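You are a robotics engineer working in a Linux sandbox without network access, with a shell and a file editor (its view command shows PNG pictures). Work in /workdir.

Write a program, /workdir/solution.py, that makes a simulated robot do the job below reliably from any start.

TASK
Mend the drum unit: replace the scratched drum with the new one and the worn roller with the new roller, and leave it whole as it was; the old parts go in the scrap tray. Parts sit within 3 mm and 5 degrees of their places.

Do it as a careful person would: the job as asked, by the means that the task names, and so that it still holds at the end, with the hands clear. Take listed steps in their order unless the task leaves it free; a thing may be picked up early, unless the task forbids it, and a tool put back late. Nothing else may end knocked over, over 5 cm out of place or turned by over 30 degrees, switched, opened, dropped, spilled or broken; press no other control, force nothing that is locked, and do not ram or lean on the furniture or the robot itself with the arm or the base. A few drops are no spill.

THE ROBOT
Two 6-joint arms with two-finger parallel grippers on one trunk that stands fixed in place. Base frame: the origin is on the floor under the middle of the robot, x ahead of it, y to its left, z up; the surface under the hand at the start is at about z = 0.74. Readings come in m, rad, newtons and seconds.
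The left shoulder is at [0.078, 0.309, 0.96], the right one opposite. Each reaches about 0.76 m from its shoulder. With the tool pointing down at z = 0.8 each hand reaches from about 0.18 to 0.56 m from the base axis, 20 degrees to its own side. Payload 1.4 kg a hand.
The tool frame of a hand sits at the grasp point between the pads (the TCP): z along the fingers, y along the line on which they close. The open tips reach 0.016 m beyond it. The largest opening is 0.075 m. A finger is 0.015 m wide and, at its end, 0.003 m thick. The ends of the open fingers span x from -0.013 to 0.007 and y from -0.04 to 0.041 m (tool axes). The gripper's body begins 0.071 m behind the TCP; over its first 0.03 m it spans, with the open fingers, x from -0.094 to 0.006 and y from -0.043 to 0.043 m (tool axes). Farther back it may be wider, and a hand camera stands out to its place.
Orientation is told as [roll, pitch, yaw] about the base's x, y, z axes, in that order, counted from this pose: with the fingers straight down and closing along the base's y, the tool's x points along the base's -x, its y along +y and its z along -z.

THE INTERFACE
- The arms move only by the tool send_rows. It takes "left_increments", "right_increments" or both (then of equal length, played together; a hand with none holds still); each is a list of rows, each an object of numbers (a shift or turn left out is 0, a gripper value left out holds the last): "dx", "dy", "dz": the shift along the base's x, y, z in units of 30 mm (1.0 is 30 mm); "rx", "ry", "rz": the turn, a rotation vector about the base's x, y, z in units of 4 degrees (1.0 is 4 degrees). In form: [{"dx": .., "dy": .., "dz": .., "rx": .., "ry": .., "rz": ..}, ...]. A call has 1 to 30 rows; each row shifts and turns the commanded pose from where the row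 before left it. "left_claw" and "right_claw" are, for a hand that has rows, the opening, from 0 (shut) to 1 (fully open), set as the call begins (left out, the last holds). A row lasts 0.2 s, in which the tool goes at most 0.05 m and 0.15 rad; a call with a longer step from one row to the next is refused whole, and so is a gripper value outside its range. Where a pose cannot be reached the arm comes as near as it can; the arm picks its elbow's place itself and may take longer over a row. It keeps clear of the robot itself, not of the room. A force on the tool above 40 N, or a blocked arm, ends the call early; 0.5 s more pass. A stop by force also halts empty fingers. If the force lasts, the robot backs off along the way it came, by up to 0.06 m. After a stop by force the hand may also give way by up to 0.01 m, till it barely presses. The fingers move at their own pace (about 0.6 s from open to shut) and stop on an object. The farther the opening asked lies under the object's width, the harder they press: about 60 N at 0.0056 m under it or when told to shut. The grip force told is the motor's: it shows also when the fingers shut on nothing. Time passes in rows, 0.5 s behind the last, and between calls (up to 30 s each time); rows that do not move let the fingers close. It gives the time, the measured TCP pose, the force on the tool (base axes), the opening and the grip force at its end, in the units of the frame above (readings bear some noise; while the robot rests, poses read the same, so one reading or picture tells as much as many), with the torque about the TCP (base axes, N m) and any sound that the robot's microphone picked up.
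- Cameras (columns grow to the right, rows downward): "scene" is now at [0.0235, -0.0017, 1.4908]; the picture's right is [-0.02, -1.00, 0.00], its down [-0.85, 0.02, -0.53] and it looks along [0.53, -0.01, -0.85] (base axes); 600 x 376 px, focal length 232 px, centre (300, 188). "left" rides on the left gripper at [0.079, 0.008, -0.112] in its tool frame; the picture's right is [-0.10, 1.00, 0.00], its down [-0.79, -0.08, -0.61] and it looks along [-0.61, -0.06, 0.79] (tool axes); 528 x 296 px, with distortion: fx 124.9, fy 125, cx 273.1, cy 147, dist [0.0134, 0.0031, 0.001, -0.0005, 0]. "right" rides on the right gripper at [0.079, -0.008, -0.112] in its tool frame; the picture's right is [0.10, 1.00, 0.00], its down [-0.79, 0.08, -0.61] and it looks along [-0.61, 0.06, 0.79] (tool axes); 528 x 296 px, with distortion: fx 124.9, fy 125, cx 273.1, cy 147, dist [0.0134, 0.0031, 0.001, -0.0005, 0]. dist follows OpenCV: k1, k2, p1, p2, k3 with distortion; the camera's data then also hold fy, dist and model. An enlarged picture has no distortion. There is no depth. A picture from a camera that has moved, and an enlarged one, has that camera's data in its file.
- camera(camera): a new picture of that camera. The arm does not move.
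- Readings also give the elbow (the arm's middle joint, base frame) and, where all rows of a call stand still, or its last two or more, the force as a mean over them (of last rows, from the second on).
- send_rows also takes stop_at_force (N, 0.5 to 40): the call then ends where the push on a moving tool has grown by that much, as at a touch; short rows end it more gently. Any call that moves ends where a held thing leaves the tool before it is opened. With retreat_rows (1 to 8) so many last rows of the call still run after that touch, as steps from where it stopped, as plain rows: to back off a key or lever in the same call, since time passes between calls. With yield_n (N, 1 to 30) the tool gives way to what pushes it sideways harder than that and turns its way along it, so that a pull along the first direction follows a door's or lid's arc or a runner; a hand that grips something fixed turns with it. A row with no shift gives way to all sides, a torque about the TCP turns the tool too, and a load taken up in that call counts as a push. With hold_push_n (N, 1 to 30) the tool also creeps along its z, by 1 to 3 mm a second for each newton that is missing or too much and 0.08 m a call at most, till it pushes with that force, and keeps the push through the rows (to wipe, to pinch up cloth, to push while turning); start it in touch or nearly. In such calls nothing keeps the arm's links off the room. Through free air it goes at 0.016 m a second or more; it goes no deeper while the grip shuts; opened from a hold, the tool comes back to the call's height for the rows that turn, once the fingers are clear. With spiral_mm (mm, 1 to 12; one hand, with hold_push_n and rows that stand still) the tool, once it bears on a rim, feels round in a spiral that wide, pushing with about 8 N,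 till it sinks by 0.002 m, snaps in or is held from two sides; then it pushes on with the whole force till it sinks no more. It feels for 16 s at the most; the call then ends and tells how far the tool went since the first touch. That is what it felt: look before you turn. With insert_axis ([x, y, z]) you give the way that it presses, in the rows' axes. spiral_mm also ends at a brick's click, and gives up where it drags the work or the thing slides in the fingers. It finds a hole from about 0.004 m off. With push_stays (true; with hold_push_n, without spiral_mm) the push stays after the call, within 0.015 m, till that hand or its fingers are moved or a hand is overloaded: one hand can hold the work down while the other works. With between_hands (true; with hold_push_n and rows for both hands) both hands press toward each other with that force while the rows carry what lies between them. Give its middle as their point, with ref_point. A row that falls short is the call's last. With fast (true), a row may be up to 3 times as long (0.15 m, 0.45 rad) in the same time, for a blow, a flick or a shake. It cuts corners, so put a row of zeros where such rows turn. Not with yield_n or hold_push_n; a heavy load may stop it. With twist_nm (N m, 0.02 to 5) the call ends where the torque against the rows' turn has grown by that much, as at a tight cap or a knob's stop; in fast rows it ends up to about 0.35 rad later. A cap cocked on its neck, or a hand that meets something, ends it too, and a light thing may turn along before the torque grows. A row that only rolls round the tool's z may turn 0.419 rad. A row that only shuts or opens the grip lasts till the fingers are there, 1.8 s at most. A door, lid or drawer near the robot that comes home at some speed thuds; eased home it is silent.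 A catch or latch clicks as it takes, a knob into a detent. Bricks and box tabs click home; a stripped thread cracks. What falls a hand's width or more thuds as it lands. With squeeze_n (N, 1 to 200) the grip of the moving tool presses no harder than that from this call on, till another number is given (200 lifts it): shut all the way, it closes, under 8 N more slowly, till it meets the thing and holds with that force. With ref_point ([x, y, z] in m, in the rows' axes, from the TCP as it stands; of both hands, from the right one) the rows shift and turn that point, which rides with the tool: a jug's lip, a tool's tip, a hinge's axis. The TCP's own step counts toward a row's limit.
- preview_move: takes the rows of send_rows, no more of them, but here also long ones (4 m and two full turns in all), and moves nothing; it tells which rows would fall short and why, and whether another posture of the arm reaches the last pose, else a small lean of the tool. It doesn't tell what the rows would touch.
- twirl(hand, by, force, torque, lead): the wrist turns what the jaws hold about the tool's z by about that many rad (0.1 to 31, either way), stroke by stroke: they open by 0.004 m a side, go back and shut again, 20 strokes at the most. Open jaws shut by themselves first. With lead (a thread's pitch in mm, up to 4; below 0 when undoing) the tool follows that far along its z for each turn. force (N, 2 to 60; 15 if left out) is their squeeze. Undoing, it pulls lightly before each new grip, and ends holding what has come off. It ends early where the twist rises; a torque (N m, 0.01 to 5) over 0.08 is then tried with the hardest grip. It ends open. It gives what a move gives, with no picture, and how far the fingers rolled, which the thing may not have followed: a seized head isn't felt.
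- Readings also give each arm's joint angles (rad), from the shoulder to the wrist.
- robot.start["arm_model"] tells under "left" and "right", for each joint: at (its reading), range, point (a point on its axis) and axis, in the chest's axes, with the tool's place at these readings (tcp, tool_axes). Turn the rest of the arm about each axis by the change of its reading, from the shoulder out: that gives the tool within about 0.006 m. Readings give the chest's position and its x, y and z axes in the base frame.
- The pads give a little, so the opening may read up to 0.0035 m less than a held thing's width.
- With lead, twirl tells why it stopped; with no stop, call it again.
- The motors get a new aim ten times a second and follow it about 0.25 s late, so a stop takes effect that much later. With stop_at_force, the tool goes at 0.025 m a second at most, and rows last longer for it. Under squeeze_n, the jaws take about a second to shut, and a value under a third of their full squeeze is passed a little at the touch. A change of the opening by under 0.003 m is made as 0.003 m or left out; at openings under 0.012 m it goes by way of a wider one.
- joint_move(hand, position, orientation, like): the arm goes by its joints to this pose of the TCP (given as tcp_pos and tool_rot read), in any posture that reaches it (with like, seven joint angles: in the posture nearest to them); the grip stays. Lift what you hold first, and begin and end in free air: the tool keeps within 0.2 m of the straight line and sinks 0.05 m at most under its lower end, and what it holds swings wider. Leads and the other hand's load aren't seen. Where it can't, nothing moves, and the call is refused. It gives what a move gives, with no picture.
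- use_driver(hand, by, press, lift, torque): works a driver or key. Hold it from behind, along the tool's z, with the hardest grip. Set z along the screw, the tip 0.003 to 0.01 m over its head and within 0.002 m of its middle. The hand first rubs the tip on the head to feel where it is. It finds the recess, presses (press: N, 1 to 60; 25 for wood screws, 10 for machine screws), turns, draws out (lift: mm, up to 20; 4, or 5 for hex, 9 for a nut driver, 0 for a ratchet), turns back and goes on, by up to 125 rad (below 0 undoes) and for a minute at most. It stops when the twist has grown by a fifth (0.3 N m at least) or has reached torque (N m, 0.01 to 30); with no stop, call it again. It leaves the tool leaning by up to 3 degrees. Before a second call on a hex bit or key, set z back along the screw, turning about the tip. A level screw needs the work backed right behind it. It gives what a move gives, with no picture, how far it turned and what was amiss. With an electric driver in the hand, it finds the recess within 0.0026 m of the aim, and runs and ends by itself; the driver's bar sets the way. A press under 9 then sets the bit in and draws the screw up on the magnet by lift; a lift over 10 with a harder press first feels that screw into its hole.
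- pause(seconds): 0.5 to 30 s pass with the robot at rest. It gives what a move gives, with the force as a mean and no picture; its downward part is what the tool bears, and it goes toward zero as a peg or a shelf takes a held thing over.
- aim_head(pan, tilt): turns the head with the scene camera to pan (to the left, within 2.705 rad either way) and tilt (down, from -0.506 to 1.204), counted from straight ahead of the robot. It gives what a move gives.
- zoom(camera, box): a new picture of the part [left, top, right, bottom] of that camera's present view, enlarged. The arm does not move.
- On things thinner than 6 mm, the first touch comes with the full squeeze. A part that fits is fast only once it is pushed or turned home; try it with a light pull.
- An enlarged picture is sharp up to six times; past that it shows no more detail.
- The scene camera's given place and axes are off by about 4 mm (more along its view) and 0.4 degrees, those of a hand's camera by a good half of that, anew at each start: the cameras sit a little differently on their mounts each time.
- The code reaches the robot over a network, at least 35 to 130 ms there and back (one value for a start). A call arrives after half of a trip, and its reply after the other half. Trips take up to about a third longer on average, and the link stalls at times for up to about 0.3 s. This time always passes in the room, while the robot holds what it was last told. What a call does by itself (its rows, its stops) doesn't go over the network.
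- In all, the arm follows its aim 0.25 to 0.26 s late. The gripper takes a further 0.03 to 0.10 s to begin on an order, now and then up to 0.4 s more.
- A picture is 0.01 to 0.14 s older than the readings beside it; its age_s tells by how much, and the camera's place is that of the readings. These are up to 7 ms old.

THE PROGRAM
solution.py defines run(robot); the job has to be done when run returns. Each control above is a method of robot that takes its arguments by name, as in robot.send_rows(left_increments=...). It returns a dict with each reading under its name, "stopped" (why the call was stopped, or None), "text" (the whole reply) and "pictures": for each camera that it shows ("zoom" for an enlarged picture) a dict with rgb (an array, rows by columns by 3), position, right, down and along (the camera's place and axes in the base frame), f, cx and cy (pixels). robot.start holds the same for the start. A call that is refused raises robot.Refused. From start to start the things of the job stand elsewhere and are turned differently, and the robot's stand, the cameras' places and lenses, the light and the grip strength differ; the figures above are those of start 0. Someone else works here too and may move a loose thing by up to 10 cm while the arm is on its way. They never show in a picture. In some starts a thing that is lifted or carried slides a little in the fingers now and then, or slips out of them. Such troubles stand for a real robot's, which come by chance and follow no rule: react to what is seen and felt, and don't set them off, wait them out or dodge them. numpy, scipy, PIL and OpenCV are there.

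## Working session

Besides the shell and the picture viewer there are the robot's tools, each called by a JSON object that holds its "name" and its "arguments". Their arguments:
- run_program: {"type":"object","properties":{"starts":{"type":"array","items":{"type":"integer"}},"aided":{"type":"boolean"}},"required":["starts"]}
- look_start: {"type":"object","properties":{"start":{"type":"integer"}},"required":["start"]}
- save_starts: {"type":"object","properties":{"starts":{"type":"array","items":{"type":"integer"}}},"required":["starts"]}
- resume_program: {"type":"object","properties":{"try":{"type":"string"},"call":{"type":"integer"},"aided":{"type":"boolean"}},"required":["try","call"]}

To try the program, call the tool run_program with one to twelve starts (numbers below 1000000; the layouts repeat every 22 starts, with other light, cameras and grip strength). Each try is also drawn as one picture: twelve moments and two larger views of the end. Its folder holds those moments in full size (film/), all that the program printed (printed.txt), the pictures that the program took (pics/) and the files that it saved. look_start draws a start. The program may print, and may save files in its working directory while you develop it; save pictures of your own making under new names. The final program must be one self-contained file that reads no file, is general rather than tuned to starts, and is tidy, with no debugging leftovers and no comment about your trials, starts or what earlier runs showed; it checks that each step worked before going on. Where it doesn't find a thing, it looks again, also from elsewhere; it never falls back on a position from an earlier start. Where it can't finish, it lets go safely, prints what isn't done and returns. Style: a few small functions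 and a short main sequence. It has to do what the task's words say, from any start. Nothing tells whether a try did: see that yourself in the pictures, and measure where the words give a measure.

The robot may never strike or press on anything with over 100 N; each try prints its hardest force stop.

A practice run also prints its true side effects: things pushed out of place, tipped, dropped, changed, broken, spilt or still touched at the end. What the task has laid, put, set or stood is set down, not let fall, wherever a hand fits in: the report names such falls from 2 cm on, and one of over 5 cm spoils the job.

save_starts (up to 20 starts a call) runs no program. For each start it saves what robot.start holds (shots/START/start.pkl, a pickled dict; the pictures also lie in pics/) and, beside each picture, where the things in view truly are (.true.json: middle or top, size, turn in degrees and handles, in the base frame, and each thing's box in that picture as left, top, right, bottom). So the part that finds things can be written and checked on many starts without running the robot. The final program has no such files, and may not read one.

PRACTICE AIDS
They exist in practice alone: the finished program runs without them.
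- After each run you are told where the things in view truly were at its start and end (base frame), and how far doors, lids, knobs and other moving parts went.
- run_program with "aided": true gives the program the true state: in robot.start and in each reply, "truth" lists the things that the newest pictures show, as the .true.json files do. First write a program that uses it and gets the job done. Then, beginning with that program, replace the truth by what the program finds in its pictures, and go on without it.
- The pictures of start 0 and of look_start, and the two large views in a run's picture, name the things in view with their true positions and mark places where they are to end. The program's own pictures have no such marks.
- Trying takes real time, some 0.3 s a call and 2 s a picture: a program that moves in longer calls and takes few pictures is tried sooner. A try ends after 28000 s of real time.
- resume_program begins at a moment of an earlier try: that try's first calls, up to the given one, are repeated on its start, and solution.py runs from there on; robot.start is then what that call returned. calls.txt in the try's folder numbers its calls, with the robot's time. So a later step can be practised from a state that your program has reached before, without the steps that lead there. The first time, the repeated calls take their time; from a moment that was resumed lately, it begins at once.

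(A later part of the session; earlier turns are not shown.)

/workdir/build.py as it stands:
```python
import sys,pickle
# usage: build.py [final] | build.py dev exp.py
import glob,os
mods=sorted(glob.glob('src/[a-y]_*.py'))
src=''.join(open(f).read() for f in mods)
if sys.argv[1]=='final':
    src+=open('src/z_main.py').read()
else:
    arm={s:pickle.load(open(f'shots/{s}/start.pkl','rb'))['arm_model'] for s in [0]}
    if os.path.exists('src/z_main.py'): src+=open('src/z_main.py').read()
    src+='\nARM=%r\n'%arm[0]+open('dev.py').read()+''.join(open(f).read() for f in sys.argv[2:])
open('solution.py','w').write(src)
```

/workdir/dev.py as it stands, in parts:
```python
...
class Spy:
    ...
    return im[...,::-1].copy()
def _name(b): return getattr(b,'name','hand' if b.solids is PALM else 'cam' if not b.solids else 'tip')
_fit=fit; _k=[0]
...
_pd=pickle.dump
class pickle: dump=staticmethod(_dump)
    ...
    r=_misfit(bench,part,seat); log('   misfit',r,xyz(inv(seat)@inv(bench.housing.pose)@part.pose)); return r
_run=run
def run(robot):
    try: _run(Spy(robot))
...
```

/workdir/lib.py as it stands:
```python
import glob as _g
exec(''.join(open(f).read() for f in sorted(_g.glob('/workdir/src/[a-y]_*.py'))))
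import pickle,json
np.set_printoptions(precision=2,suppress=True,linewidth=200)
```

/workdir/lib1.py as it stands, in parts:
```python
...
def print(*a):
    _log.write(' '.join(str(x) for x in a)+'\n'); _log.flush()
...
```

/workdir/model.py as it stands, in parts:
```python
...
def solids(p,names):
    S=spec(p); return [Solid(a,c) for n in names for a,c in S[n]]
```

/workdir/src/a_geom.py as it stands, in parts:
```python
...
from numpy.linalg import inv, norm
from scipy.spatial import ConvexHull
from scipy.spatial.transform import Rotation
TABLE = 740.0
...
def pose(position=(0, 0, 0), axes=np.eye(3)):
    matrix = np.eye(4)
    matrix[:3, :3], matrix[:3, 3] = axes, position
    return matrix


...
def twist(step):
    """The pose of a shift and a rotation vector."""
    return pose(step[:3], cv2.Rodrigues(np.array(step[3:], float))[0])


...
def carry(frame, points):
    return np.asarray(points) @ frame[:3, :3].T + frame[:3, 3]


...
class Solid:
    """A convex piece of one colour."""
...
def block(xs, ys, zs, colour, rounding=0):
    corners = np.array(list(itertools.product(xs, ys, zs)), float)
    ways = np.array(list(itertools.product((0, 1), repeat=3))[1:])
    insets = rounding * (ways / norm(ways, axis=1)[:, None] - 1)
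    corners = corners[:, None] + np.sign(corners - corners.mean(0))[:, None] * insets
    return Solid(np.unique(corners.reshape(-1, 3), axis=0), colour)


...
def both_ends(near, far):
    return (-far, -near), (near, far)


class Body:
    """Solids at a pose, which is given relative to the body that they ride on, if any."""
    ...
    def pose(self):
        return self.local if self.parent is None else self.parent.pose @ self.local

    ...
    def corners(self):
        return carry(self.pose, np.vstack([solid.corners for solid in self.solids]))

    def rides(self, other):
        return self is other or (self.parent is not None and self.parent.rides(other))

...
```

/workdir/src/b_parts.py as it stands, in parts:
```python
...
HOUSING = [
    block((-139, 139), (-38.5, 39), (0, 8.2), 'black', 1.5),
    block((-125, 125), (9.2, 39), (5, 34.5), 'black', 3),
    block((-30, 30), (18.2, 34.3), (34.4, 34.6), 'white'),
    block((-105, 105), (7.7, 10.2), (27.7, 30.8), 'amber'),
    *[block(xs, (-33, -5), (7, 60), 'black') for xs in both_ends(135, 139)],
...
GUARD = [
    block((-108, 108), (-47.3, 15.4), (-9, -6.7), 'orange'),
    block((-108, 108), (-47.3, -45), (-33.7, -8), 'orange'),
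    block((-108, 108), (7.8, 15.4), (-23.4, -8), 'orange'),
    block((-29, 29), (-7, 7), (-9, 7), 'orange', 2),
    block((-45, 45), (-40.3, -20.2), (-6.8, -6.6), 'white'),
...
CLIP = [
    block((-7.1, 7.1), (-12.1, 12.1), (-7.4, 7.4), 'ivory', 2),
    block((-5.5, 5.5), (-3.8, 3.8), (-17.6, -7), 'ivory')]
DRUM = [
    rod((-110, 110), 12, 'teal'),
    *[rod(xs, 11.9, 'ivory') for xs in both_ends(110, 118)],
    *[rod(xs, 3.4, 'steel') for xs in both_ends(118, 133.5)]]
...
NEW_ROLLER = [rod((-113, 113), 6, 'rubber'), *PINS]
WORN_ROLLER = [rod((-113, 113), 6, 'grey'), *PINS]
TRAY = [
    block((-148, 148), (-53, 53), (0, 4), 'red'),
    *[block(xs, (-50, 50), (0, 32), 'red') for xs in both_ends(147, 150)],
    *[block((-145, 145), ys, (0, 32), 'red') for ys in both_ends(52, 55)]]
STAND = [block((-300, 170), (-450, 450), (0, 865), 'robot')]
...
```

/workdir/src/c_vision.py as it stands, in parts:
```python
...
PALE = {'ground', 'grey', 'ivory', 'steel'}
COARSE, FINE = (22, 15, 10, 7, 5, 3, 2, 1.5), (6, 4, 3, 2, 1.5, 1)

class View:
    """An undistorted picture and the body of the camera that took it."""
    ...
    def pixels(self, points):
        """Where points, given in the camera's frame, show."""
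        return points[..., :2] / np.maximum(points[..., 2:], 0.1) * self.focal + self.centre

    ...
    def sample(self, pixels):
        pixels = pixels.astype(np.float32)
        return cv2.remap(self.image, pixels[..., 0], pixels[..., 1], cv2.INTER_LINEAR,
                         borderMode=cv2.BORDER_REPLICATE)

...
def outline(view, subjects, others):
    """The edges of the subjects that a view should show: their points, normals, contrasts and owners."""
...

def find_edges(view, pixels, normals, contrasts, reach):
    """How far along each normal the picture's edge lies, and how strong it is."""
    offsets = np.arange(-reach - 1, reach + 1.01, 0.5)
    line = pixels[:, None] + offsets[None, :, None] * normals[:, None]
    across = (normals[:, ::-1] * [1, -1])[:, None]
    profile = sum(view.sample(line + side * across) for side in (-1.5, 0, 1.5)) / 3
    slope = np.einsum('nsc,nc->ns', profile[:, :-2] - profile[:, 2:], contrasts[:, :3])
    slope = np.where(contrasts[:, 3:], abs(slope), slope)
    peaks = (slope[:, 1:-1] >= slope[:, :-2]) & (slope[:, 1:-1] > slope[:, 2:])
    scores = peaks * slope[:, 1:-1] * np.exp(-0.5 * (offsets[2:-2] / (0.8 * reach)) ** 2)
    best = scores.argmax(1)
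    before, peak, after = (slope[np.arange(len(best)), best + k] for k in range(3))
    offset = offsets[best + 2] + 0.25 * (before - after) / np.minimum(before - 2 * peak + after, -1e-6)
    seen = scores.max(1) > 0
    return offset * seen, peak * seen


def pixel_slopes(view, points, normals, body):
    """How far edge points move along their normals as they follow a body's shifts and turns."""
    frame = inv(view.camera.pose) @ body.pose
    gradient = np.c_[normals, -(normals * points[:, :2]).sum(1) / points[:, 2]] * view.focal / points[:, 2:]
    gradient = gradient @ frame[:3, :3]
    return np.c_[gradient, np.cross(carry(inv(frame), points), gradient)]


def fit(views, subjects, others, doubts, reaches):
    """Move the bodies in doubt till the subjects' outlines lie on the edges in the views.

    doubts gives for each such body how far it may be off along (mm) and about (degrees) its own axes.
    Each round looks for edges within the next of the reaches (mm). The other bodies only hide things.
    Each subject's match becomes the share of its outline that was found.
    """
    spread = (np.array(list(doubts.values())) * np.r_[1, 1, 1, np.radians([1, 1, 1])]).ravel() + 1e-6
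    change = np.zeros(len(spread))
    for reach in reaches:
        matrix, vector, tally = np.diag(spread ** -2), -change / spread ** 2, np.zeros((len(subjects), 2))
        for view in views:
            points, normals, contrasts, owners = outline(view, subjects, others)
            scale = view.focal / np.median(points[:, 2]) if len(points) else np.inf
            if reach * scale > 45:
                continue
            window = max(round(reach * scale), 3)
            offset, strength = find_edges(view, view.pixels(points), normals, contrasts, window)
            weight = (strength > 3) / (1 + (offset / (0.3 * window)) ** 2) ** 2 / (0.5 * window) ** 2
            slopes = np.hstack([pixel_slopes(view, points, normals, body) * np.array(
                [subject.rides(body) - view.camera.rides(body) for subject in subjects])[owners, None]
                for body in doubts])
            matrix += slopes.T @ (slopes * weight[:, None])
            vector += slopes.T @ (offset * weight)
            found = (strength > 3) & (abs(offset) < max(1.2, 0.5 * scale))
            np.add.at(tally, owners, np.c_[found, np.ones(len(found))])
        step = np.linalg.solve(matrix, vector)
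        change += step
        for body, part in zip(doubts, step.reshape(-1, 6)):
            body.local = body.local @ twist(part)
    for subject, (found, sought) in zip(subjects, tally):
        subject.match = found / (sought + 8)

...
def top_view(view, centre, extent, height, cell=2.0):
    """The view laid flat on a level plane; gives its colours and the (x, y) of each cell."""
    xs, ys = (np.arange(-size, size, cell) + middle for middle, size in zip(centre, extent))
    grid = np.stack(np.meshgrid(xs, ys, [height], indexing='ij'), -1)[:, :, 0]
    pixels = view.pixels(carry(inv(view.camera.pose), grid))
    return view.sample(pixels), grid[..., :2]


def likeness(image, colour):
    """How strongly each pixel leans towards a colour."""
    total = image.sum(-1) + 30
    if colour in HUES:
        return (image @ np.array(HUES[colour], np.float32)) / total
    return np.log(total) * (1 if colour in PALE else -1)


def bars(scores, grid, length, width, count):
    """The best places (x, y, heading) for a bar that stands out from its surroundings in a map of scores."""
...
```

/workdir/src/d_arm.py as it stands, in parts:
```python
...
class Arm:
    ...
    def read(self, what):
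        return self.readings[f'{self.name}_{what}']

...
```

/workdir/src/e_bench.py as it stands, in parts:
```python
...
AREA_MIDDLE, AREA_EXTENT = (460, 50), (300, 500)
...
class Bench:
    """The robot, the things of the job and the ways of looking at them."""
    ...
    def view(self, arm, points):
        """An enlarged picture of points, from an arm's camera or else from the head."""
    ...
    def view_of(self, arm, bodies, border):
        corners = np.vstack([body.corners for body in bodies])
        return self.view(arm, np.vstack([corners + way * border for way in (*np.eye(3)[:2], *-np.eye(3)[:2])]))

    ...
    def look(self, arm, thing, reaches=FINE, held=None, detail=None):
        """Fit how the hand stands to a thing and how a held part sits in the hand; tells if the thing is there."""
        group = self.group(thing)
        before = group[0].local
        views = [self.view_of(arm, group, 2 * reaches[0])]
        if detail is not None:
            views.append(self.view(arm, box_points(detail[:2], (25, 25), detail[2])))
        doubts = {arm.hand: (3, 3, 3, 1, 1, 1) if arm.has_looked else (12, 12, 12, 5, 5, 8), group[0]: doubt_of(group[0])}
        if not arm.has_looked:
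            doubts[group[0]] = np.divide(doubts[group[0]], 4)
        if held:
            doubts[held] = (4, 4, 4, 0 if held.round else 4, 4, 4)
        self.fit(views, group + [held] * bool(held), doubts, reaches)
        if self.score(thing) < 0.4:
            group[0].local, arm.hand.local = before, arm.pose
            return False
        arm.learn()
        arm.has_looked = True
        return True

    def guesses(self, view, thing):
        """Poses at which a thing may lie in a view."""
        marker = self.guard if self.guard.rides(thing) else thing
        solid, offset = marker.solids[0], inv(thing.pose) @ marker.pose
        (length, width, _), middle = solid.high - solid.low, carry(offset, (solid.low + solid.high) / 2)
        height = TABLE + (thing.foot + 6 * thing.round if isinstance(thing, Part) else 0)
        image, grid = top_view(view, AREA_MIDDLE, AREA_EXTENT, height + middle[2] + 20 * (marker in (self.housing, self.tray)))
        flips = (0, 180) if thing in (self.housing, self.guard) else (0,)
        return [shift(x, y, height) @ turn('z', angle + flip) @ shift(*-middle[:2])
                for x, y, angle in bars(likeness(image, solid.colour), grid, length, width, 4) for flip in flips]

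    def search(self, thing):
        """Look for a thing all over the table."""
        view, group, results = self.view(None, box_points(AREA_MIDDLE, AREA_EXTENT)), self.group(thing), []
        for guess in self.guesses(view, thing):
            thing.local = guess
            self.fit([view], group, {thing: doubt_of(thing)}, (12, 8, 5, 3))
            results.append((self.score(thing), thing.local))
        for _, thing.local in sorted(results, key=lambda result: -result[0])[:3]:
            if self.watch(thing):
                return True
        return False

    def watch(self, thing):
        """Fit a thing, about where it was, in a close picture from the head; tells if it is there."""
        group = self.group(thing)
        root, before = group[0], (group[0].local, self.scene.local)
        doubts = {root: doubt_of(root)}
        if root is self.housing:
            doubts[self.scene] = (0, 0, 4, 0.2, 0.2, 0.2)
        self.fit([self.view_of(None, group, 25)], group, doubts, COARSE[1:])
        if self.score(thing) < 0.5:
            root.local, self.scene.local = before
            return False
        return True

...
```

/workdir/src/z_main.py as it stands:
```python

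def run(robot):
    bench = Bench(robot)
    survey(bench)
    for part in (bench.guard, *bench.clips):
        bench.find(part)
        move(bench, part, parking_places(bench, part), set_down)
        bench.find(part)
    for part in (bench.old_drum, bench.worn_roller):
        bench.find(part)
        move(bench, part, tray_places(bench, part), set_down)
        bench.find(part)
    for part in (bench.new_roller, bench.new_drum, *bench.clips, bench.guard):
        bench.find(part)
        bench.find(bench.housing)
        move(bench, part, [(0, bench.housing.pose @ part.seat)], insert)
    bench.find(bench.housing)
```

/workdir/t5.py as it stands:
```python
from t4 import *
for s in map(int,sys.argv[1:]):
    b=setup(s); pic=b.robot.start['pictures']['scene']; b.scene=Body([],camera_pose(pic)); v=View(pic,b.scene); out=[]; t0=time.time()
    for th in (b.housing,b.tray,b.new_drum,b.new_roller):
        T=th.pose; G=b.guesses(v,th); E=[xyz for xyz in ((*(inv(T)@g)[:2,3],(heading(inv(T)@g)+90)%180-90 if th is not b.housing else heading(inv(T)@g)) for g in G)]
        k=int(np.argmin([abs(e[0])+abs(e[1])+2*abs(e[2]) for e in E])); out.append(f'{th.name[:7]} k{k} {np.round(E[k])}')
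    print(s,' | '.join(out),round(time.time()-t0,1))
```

```bash
cd /workdir && python3 - <<'E'
s=open('src/e_bench.py').read()
old=s[s.index("        solid, offset = marker.solids[0]"):s.index("        flips = (0, 180)")]
new="""        corners = carry(inv(thing.pose) @ marker.pose, np.vstack([solid.corners for solid in marker.solids[:2]]))
        (length, width, _), middle = np.ptp(corners, axis=0), (corners.min(0) + corners.max(0)) / 2
        height = TABLE + (thing.foot + 6 * thing.round if isinstance(thing, Part) else 0)
        image, grid = top_view(view, AREA_MIDDLE, AREA_EXTENT, height + middle[2])
        scores = likeness(image, marker.solids[0].colour)
"""
s=s.replace(old,new).replace("bars(likeness(image, solid.colour), grid, length, width, 4)","bars(scores, grid, length, width, 4)").replace("(12, 8, 5, 3))","(16, 10, 6, 3))")
open('src/e_bench.py','w').write(s)
d=open('dev.py').read()
d=d.replace("_run=run\n","""_guesses=Bench.guesses
def _g(self,view,thing):
    _pd(dict(rgb=cv2.imencode('.png',view.rgb)[1],f=view.focal,c=view.centre,cam=view.camera.pose),open(f'search_{Spy.n}.pkl','wb'))
    return _guesses(self,view,thing)
Bench.guesses=_g
_run=run
""")
open('dev.py','w').write(d)
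E
python3 t5.py 0 2 8 9 15 16 20 21; python3 build.py dev
```

```text
0 housing k1 [-2. -5. -2.] | scrap t k1 [7. 5. 6.] | new dru k0 [14.  8.  0.] | new rol k1 [9. 6. 0.] 2.0
2 housing k1 [ 0. -2. -3.] | scrap t k2 [ -52. -135.  -45.] | new dru k0 [14.  3.  0.] | new rol k3 [ 40. 303.  -8.] 1.8
8 housing k1 [-0. -1.  3.] | scrap t k0 [-158.  257.  -60.] | new dru k0 [11.  2.  0.] | new rol k1 [-9.  3.  0.] 1.9
9 housing k1 [-4. -3. -0.] | scrap t k3 [ 33. -82.  18.] | new dru k0 [17.  5. -1.] | new rol k1 [ 3.  6. -1.] 2.4
15 housing k1 [-6. -9.  6.] | scrap t k2 [ -62. -134.   36.] | new dru k0 [ 7. -1.  0.] | new rol k1 [ 3. -2.  0.] 1.9
16 housing k1 [ 3. -8.  6.] | scrap t k3 [  99. -250.  -42.] | new dru k0 [ 2. -8.  0.] | new rol k1 [-20.  -8.   0.] 2.1
20 housing k3 [-31.  -1.  10.] | scrap t k2 [-1. -4.  0.] | new dru k0 [14.  3. -1.] | new rol k0 [24.  5.  2.] 1.7
21 housing k1 [-39.   0.   6.] | scrap t k1 [ -54. -168.   75.] | new dru k0 [ 4.  9. -2.] | new rol k0 [ -56. -209.  -59.] 1.7
```

{"name": "run_program", "arguments": {"starts": [0]}}

```text
start 0: the program ran to its end; ended at 9 s after 10 calls; force stops 0; side effects: none; picture: runs/014_start0/film.png
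truly, at the start (base frame, m): drum housing middle [0.441, -0.073, 0.77], turned -88.0 degrees; new roller middle [0.486, 0.13, 0.758], turned 15.0 degrees; new drum middle [0.474, 0.173, 0.764], turned 15.0 degrees; drum guard middle [0.436, -0.073, 0.796], turned -88.0 degrees; bearing clip middle [0.418, 0.055, 0.802], turned -88.0 degrees; bearing clip middle [0.425, -0.201, 0.802], turned -88.0 degrees; scratched drum middle [0.422, -0.073, 0.784], turned -88.0 degrees; scrap top [0.555, -0.313, 0.744], turned -90.0 degrees; memory card middle [0.435, 0.312, 0.761], turned -90.0 degrees; memory card middle [0.47, 0.312, 0.761], turned -90.0 degrees; push pin middle [0.512, 0.369, 0.766], turned 90.0 degrees; push pin middle [0.512, 0.331, 0.766], turned 90.0 degrees; push pin middle [0.512, 0.293, 0.766], turned 90.0 degrees; main board middle [0.52, 0.54, 0.759], turned -90.0 degrees; scrap tray middle [0.555, -0.313, 0.756], turned -90.0 degrees; push pin middle [0.512, 0.255, 0.766], turned 90.0 degrees
truly, at the end (base frame, m): drum housing middle [0.441, -0.073, 0.77], turned -88.0 degrees; new roller middle [0.486, 0.13, 0.758], turned 15.0 degrees; new drum middle [0.474, 0.173, 0.764], turned 15.0 degrees; drum guard middle [0.436, -0.073, 0.796], turned -88.0 degrees; bearing clip middle [0.418, 0.055, 0.802], turned -88.0 degrees; bearing clip middle [0.425, -0.201, 0.802], turned -88.0 degrees; scratched drum middle [0.422, -0.073, 0.784], turned -88.0 degrees; scrap top [0.555, -0.313, 0.744], turned -90.0 degrees; memory card middle [0.435, 0.312, 0.761], turned -90.0 degrees; memory card middle [0.47, 0.312, 0.761], turned -90.0 degrees; push pin middle [0.512, 0.369, 0.766], turned 90.0 degrees; push pin middle [0.512, 0.331, 0.766], turned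 90.0 degrees; push pin middle [0.512, 0.293, 0.766], turned 90.0 degrees; memory carton middle [0.275, 0.14, 0.748], turned -98.0 degrees; push pin middle [0.512, 0.255, 0.766], turned 90.0 degrees; main board middle [0.52, 0.54, 0.759], turned -90.0 degrees
ile "solution.py", line 1097, in run
    try: _run(Spy(robot))
         ~~~~^^^^^^^^^^^^
  File "solution.py", line 1007, in run
    survey(bench)
    ~~~~~~^^^^^^^
  File "solution.py", line 996, in survey
    bench.find(thing)
    ~~~~~~~~~~^^^^^^^
  File "solution.py", line 678, in find
    raise Trouble(f'the {root.name} is not to be seen')
<run_path>.Trouble: the scrap tray is not to be seen
```

```bash
cd /workdir && grep -v '^    #' runs/014_start0/log.txt | head -30; ls runs/014_start0 runs/014_start0/pics; cat tile.py
```

```text
      guess housing [428.5 -71.5 740.   89.1] [0.12, 0.34]
      guess housing [438.  -71.4 740.  -88.5] [0.71, 0.93]
      guess housing [418.3  -6.  740.  126.2] [0.11, 0.03]
      guess housing [428.6  -4.1 740.  -54.2] [0.18, 0.04]
      guess housing [ 427.8 -149.6  740.    60.1] [0.09, 0.06]
      guess housing [ 435.9 -154.9  740.  -119.8] [0.15, 0.03]
      guess housing [ 501.3 -306.4  740.   156.2] [0.11, 0.05]
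      guess housing [ 506.2 -298.1  740.   -23.4] [0.18, 0.03]
  f009 #6 housing:0.88 guard:0.98 clip:0.86 clip:0.81 scratched drum:0.54 worn roller:0.12 | housing [-0.7  3.  -0.  -0.   0.   0.2] cam [-0.   0.   8.4  0.2  0.  -0. ] | at [440.9 -70.6 740.   -0.    0.  -88.4]
      guess scrap tray [ 568.7 -312.7  740.    -0.2] [0.5]
      guess scrap tray [456.8 -48.  740.   91.3] [0.41]
      guess scrap tray [557.7 386.8 740.   85.3] [0.27]
      guess scrap tray [ 401.7 -190.5  740.    41.9] [0.03]
  f014 #8 scrap tray:0.36 | scrap tray [ 1.1  1.1 -0.   0.  -0.  -0.2] | at [ 569.8 -311.6  740.     0.    -0.    -0.4]
  f015 #9 scrap tray:0.24 | scrap tray [-0.8 -1.3  0.   0.   0.   0.4] | at [458.2 -48.8 740.    0.    0.   91.6]
  f016 #10 scrap tray:0.09 | scrap tray [-0.5  0.1  0.  -0.   0.   0.1] | at [557.5 386.3 740.   -0.    0.   85.4]
Traceback (most recent call last):
  File "solution.py", line 1097, in run
    try: _run(Spy(robot))
         ~~~~^^^^^^^^^^^^
  File "solution.py", line 1007, in run
    survey(bench)
    ~~~~~~^^^^^^^
  File "solution.py", line 996, in survey
    bench.find(thing)
    ~~~~~~~~~~^^^^^^^
  File "solution.py", line 678, in find
    raise Trouble(f'the {root.name} is not to be seen')
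<run_path>.Trouble: the scrap tray is not to be seen

runs/014_start0:
calls.txt
f009.jpg
f009.pkl
f014.jpg
f014.pkl
f015.jpg
f015.pkl
f016.jpg
f016.pkl
film
film.png
log.txt
pics
printed.txt
search_5.pkl
search_7.pkl
solution.py

runs/014_start0/pics:
000_left.json
000_left.png
000_right.json
000_right.png
000_scene.json
000_scene.png
005_scene.json
005_scene.png
006_zoom.json
006_zoom.png
007_zoom.json
007_zoom.png
008_zoom.json
008_zoom.png
009_zoom.json
009_zoom.png
010_zoom.json
010_zoom.png
011_zoom.json
011_zoom.png
import sys,cv2,numpy as np
def tile(files,out,cols=2,scale=1.0,gamma=1.0):
    ims=[]
    for f in files:
        im=cv2.imread(f) if isinstance(f,str) else f
        if gamma!=1: im=(255*(im/255.)**gamma).astype(np.uint8)
        if scale!=1: im=cv2.resize(im,None,fx=scale,fy=scale,interpolation=cv2.INTER_CUBIC if scale>1 else cv2.INTER_AREA)
        if isinstance(f,str): cv2.putText(im,f.split('/')[-1][:-4],(3,14),0,0.5,(0,255,255),1)
        ims.append(im)
    rows=[ims[i:i+cols] for i in range(0,len(ims),cols)]
    W=max(sum(i.shape[1] for i in r) for r in rows); H=sum(max(i.shape[0] for i in r) for r in rows)
    m=np.zeros((H,W,3),np.uint8); y=0
    for r in rows:
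        x=0
        for i in r: m[y:y+i.shape[0],x:x+i.shape[1]]=i; x+=i.shape[1]
        y+=max(i.shape[0] for i in r)
    cv2.imwrite(out,m)
if __name__=='__main__':
    tile(sys.argv[5:],sys.argv[1],int(sys.argv[2]),float(sys.argv[3]),float(sys.argv[4]))
```

```bash
cd /workdir && python3 tile.py v/a.png 2 1 1 runs/014_start0/f009.jpg runs/014_start0/f014.jpg runs/014_start0/pics/006_zoom.png runs/014_start0/pics/009_zoom.png
```

```text
(no output)
```

View /workdir/v/a.png

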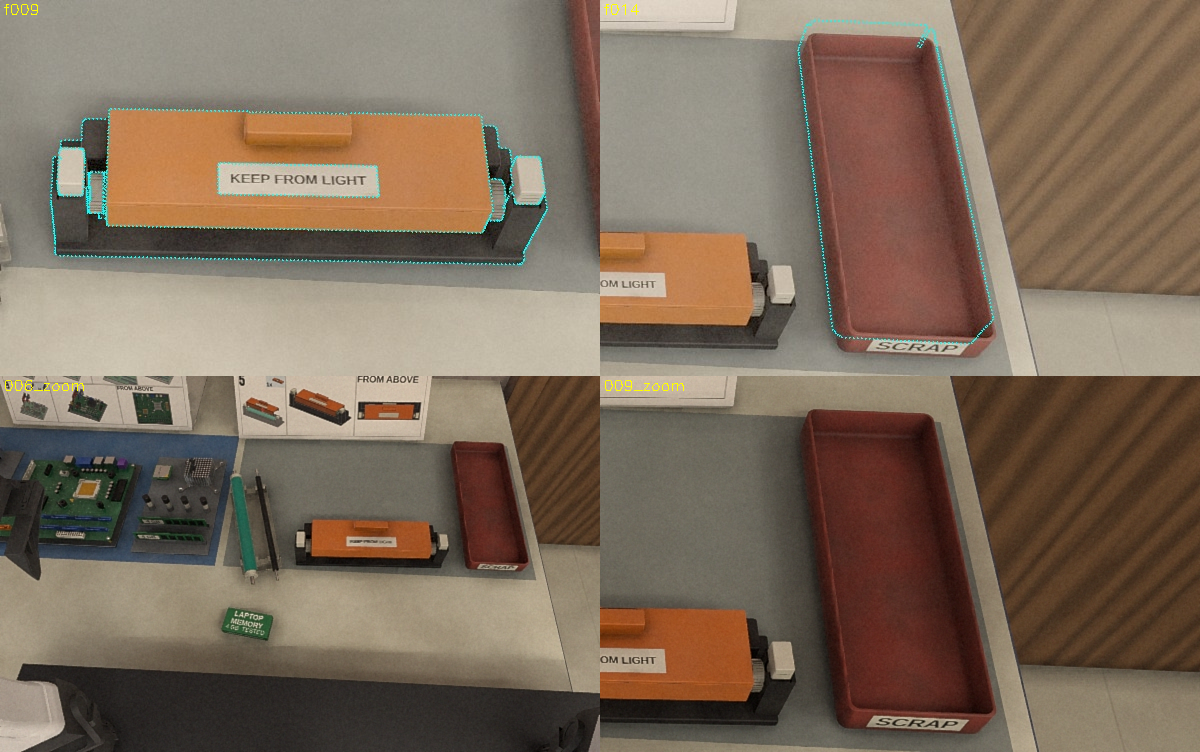

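```bash
cd /workdir && python3 - <<'E'
s=open('src/b_parts.py').read()
s=s.replace("""for ys in both_ends(52, 55)]]""","""for ys in both_ends(52, 55)],
    *[block(xs, (-34, 34), (6, 26), 'white') for xs in both_ends(150, 150.2)]]""")
open('src/b_parts.py','w').write(s)
E
cat > refit.py <<'E'
from lib import *
import sys
def load(f):
    d=pickle.load(open(f,'rb')); B=[]
    known={'housing':HOUSING,'scrap tray':TRAY,'guard':GUARD,'clip':CLIP,'scratched drum':DRUM,'new drum':DRUM,'worn roller':WORN_ROLLER,'new roller':NEW_ROLLER}
    for b in d['bodies']:
        x=Body(known.get(b['name']) or [Solid(*s) for s in b['solids']],b['local']); x.name=b['name']; B.append(x)
    for x,b in zip(B,d['bodies']): x.parent=None if b['parent'] is None else B[b['parent']]
    V=[View(dict(rgb=cv2.imdecode(v['rgb'],1),f=v['focal'],cx=v['centre'][0]+.5,cy=v['centre'][1]+.5),B[v['camera']]) for v in d['views']]
    return V,[B[i] for i in d['subjects']],[B[i] for i in d['others']],{B[k]:v for k,v in d['doubts'].items()},d['reaches']
def xyz(T): return np.r_[T[:3,3],Rotation.from_matrix(T[:3,:3]).as_euler('xyz',degrees=True)].round(1)
def draw(view,subjects,others,scale=1,gamma=0.6,dots=True):
    im=cv2.resize((255*(view.rgb/255.)**gamma).astype(np.uint8),None,fx=scale,fy=scale,interpolation=cv2.INTER_CUBIC)
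    if dots:
        for q in view.pixels(outline(view,subjects,others)[0]): cv2.circle(im,tuple(((q+0.5)*scale*16-8).astype(int)),12,(0,255,255),-1,cv2.LINE_8,4)
    return im[...,::-1].copy()
if __name__=='__main__':
    V,S,O,D,R=load(sys.argv[1]); sc=float(sys.argv[2]) if len(sys.argv)>2 else 1
    pre=[draw(v,S,O,sc) for v in V]; before={b:b.local for b in D}
    fit(V,S,O,D,R); print([(s.name,round(s.match,2)) for s in S],[(b.name,xyz(inv(before[b])@b.local)) for b in D],xyz(S[0].pose))
    cv2.imwrite('v/a.png',np.vstack([np.hstack(pre),np.hstack([draw(v,S,O,sc) for v in V])]))
E
python3 refit.py runs/014_start0/f014.pkl; python3 build.py dev
```

```text
[('scrap tray', np.float64(0.3))] [('scrap tray', array([ 1.1,  1. , -0. ,  0. , -0. , -0.1]))] [ 569.9 -311.7  740.     0.    -0.    -0.4]
```

View /workdir/v/a.png

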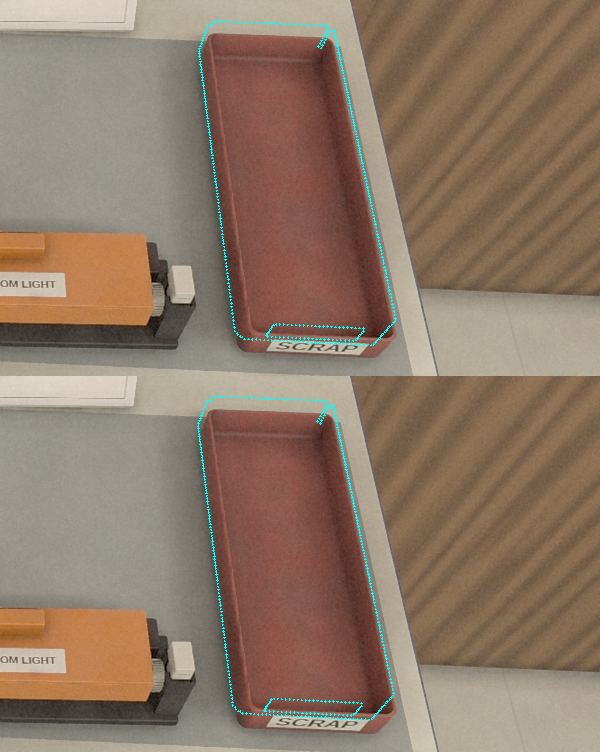

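```bash
cd /workdir && python3 - <<'E'
s=open('src/c_vision.py').read()
old=s[s.index("def find_edges("):s.index("    peaks = (slope")]
new='''def edge_profiles(view, pixels, normals, contrasts, offsets):
    """How much like each edge the picture is at offsets along its normal; the outermost two are left out."""
    line = pixels[:, None] + offsets[None, :, None] * normals[:, None]
    across = (normals[:, ::-1] * [1, -1])[:, None]
    profile = sum(view.sample(line + side * across) for side in (-1.5, 0, 1.5)) / 3
    slope = np.einsum('nsc,nc->ns', profile[:, :-2] - profile[:, 2:], contrasts[:, :3])
    return np.where(contrasts[:, 3:], abs(slope), slope)


def find_edges(view, pixels, normals, contrasts, reach):
    """How far along each normal the picture's edge lies, and how strong it is."""
    offsets = np.arange(-reach - 1, reach + 1.01, 0.5)
    slope = edge_profiles(view, pixels, normals, contrasts, offsets)
'''
s=s.replace(old,new)
old=s[s.index("def fit(views"):s.index("    for reach in reaches:")]
new='''def vote(view, subjects, others, reach):
    """The level shift and turn of the first subject, in its own axes, that lays the outlines on the most edges."""
    subjects = [subject for subject in subjects if subject.rides(subjects[0])]
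    points, normals, contrasts, _ = outline(view, subjects, others)
    if len(points) < 8:
        return np.zeros(6)
    grid = np.array(list(itertools.product(*[np.linspace(-1, 1, 17)] * 2, np.linspace(-1, 1, 13))))
    axes = subjects[0].pose[:3, :3]
    steps = np.c_[reach * grid[:, :2] @ axes[:2], np.radians(reach / 2) * grid[:, 2:] * axes[2]]
    offsets = np.round(steps @ pixel_slopes(view, points, normals, subjects[0]).T).astype(int)
    window = abs(offsets).max() + 1
    slope = edge_profiles(view, view.pixels(points), normals, contrasts, np.arange(-window - 1, window + 2))
    blur = reach / 12 * view.focal / np.median(points[:, 2])
    slope = gaussian_filter1d(np.tanh((slope / 16) ** 3).clip(0), blur, axis=1)
    scores = slope[np.arange(len(points)), offsets + window].sum(1)
    return steps[(scores * (1 - 0.03 * (grid ** 2).sum(1))).argmax()]


def fit(views, subjects, others, doubts, reaches):
    """Move the bodies in doubt till the subjects' outlines lie on the edges in the views.

    doubts gives for each such body how far it may be off along (mm) and about (degrees) its own axes.
    Each round looks for edges within the next of the reaches (mm); a wide reach is settled by a vote.
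    The other bodies only hide things. Each subject's match becomes the share of its outline that was found.
    """
    spread = (np.array(list(doubts.values())) * np.r_[1, 1, 1, np.radians([1, 1, 1])]).ravel() + 1e-6
    change = np.zeros(len(spread))
    if reaches[0] > 12:
        step, reaches = vote(views[0], subjects, others, reaches[0]), reaches[1:]
        change.reshape(-1, 6)[list(doubts).index(subjects[0])] = step
        subjects[0].local = subjects[0].local @ twist(step)
'''
s=s.replace(old,new).replace("COARSE, FINE = (22, 15, 10, 7, 5, 3, 2, 1.5), (6, 4, 3, 2, 1.5, 1)","COARSE, FINE = (26, 9, 7, 5, 3, 2, 1.5), (6, 4, 3, 2, 1.5, 1)")
open('src/c_vision.py','w').write(s)
s=open('src/a_geom.py').read()
s=s.replace("from scipy.spatial import ConvexHull","from scipy.ndimage import gaussian_filter1d\nfrom scipy.spatial import ConvexHull")
open('src/a_geom.py','w').write(s)
s=open('src/e_bench.py').read()
s=s.replace("(16, 10, 6, 3))","(30, 6, 4, 3))").replace("doubts, COARSE[1:])","doubts, COARSE)").replace("self.view_of(arm, group, 2 * reaches[0])","self.view_of(arm, group, 1.5 * reaches[0])")
open('src/e_bench.py','w').write(s)
s=open('src/g_job.py').read()
s=s.replace("COARSE[1:]","COARSE")
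open('src/g_job.py','w').write(s)
E
sed -i 's/    fit(V,S,O,D,R); print/    R=COARSE if R[0]>12 else R; fit(V,S,O,D,R); print/' refit.py
time python3 refit.py runs/014_start0/f014.pkl; python3 build.py dev
```

```text
[('scrap tray', np.float64(0.53))] [('scrap tray', array([-12.2,   2. ,   0. ,   0. ,   0. ,   0.2]))] [ 556.5 -310.6  740.     0.     0.    -0.1]
real	0m1.078s
user	0m0.848s
sys	0m0.133s
```

View /workdir/v/a.png

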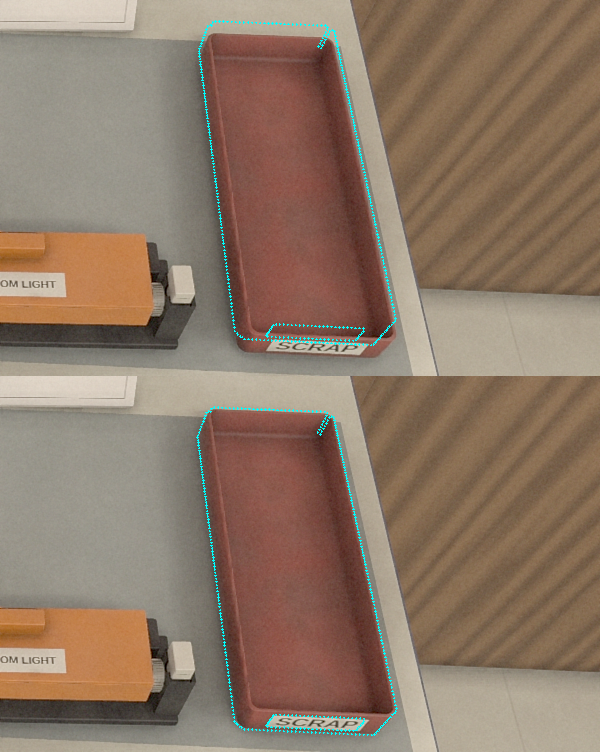

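```bash
cd /workdir && python3 - <<'E'
new='''def draw(view,subjects,others,scale=1,gamma=0.6,dots=True):
    im=cv2.resize((255*(view.rgb/255.)**gamma).astype(np.uint8),None,fx=scale,fy=scale,interpolation=cv2.INTER_CUBIC)
    P,N,C,_=outline(view,subjects,others)
    if dots and len(P):
        sc=view.focal/np.median(P[:,2]); o,st=find_edges(view,view.pixels(P),N,C,max(3,round(1.5*sc)))
        for q,a,b in zip(view.pixels(P),o,st): cv2.circle(im,tuple(((q+0.5)*scale*16-8).astype(int)),int(8*scale**.7),(255,0,255) if b<=3 else (0,255,255) if abs(a)<max(1.2,0.5*sc) else (255,255,0) if a>0 else (0,0,255),-1,cv2.LINE_8,4)
    return im[...,::-1].copy()
'''
s=open('refit.py').read(); s=s[:s.index('def draw')]+new+s[s.index("if __name__"):]
s=s.replace("np.vstack([np.hstack(pre),np.hstack([draw(v,S,O,sc) for v in V])])","np.vstack([np.hstack(pre),np.hstack([draw(v,S,O,sc) for v in V])]) if sc==1 else np.vstack([draw(v,S,O,sc) for v in V])")
open('refit.py','w').write(s)
s=open('dev.py').read(); s=s[:s.index('def draw')]+new+s[s.index("def _name"):]; open('dev.py','w').write(s)
E
python3 refit.py runs/014_start0/f014.pkl 2; python3 build.py dev
```

```text
[('scrap tray', np.float64(0.53))] [('scrap tray', array([-12.2,   2. ,   0. ,   0. ,   0. ,   0.2]))] [ 556.5 -310.6  740.     0.     0.    -0.1]
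```

View /workdir/v/a.png

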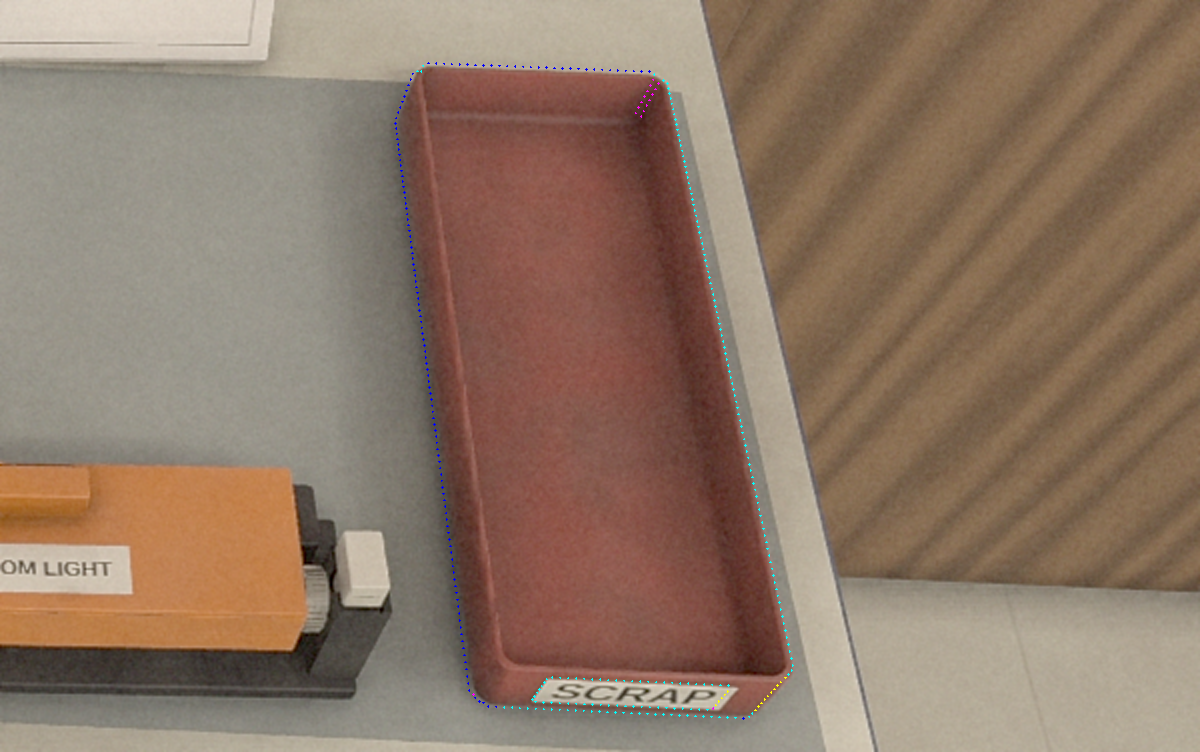

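```bash
cd /workdir && python3 - <<'E'
s=open('src/b_parts.py').read()
s=s.replace("block((-148, 148), (-53, 53), (0, 4), 'red')","block((-147, 147), (-52, 52), (0, 4), 'red')").replace("(-50, 50), (0, 32), 'red') for xs in both_ends(147, 150)","(-50, 50), (2, 32), 'red') for xs in both_ends(147, 149.5)").replace("ys, (0, 32), 'red') for ys in both_ends(52, 55)","ys, (4, 32), 'red') for ys in both_ends(52, 55)").replace("(-34, 34), (6, 26), 'white') for xs in both_ends(150, 150.2)","(-36, 36), (5, 26), 'white') for xs in both_ends(149.5, 149.7)")
open('src/b_parts.py','w').write(s)
E
sed -i 's/max(1.2, 0.5 \* scale)/max(1.5, 0.7 * scale)/' src/c_vision.py; sed -i 's/max(1.2,0.5\*sc)/max(1.5,0.7*sc)/' dev.py refit.py; python3 refit.py runs/014_start0/f014.pkl 2; python3 build.py dev
```

```text
[('scrap tray', np.float64(0.9))] [('scrap tray', array([-13.3,   1.9,   0. ,   0. ,   0. ,   0.2]))] [ 555.4 -310.8  740.     0.     0.     0. ]
```

{"name": "run_program", "arguments": {"starts": [0]}}

```text
start 0: the program ran to its end; ended at 417 s after 285 calls; force stops 0; side effects: none; picture: runs/015_start0/film.png
truly, at the start (base frame, m): drum housing middle [0.441, -0.073, 0.77], turned -88.0 degrees; new roller middle [0.486, 0.13, 0.758], turned 15.0 degrees; new drum middle [0.474, 0.173, 0.764], turned 15.0 degrees; drum guard middle [0.436, -0.073, 0.796], turned -88.0 degrees; bearing clip middle [0.418, 0.055, 0.802], turned -88.0 degrees; bearing clip middle [0.425, -0.201, 0.802], turned -88.0 degrees; scratched drum middle [0.422, -0.073, 0.784], turned -88.0 degrees; scrap top [0.555, -0.313, 0.744], turned -90.0 degrees; memory card middle [0.435, 0.312, 0.761], turned -90.0 degrees; memory card middle [0.47, 0.312, 0.761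], turned -90.0 degrees; push pin middle [0.512, 0.369, 0.766], turned 90.0 degrees; push pin middle [0.512, 0.331, 0.766], turned 90.0 degrees; push pin middle [0.512, 0.293, 0.766], turned 90.0 degrees; main board middle [0.52, 0.54, 0.759], turned -90.0 degrees; scrap tray middle [0.555, -0.313, 0.756], turned -90.0 degrees; push pin middle [0.512, 0.255, 0.766], turned 90.0 degrees
truly, at the end (base frame, m): drum housing middle [0.443, -0.11, 0.77], turned -83.0 degrees; new roller middle [0.424, -0.099, 0.779], turned -83.0 degrees; new drum middle [0.44, -0.093, 0.789], turned -83.0 degrees; drum guard middle [0.32, -0.165, 0.761], turned -88.0 degrees; bearing clip middle [0.315, 0.028, 0.752], turned -88.0 degrees; bearing clip middle [0.318, -0.339, 0.752], turned -88.0 degrees; scratched drum middle [0.562, -0.342, 0.756], turned -180.0 degrees; worn roller middle [0.552, -0.3, 0.75], turned -180.0 degrees; scrap top [0.556, -0.314, 0.744], turned -90.0 degrees; memory card middle [0.435, 0.312, 0.761], turned -90.0 degrees; memory card middle [0.47, 0.312, 0.761], turned -90.0 degrees; push pin middle [0.512, 0.369, 0.766], turned 90.0 degrees; push pin middle [0.512, 0.331, 0.766], turned 90.0 degrees; push pin middle [0.512, 0.293, 0.766], turned 90.0 degrees; memory carton middle [0.275, 0.14, 0.748], turned -98.0 degrees; push pin middle [0.512, 0.255, 0.766], turned 90.0 degrees
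Traceback (most recent call last):
  File "solution.py", line 1129, in run
    try: _run(Spy(robot))
         ~~~~^^^^^^^^^^^^
  File "solution.py", line 1047, in run
    bench.find(bench.housing)
    ~~~~~~~~~~^^^^^^^^^^^^^^^
  File "solution.py", line 707, in find
    raise Trouble(f'the {root.name} is not to be seen')
<run_path>.Trouble: the housing is not to be seen
```

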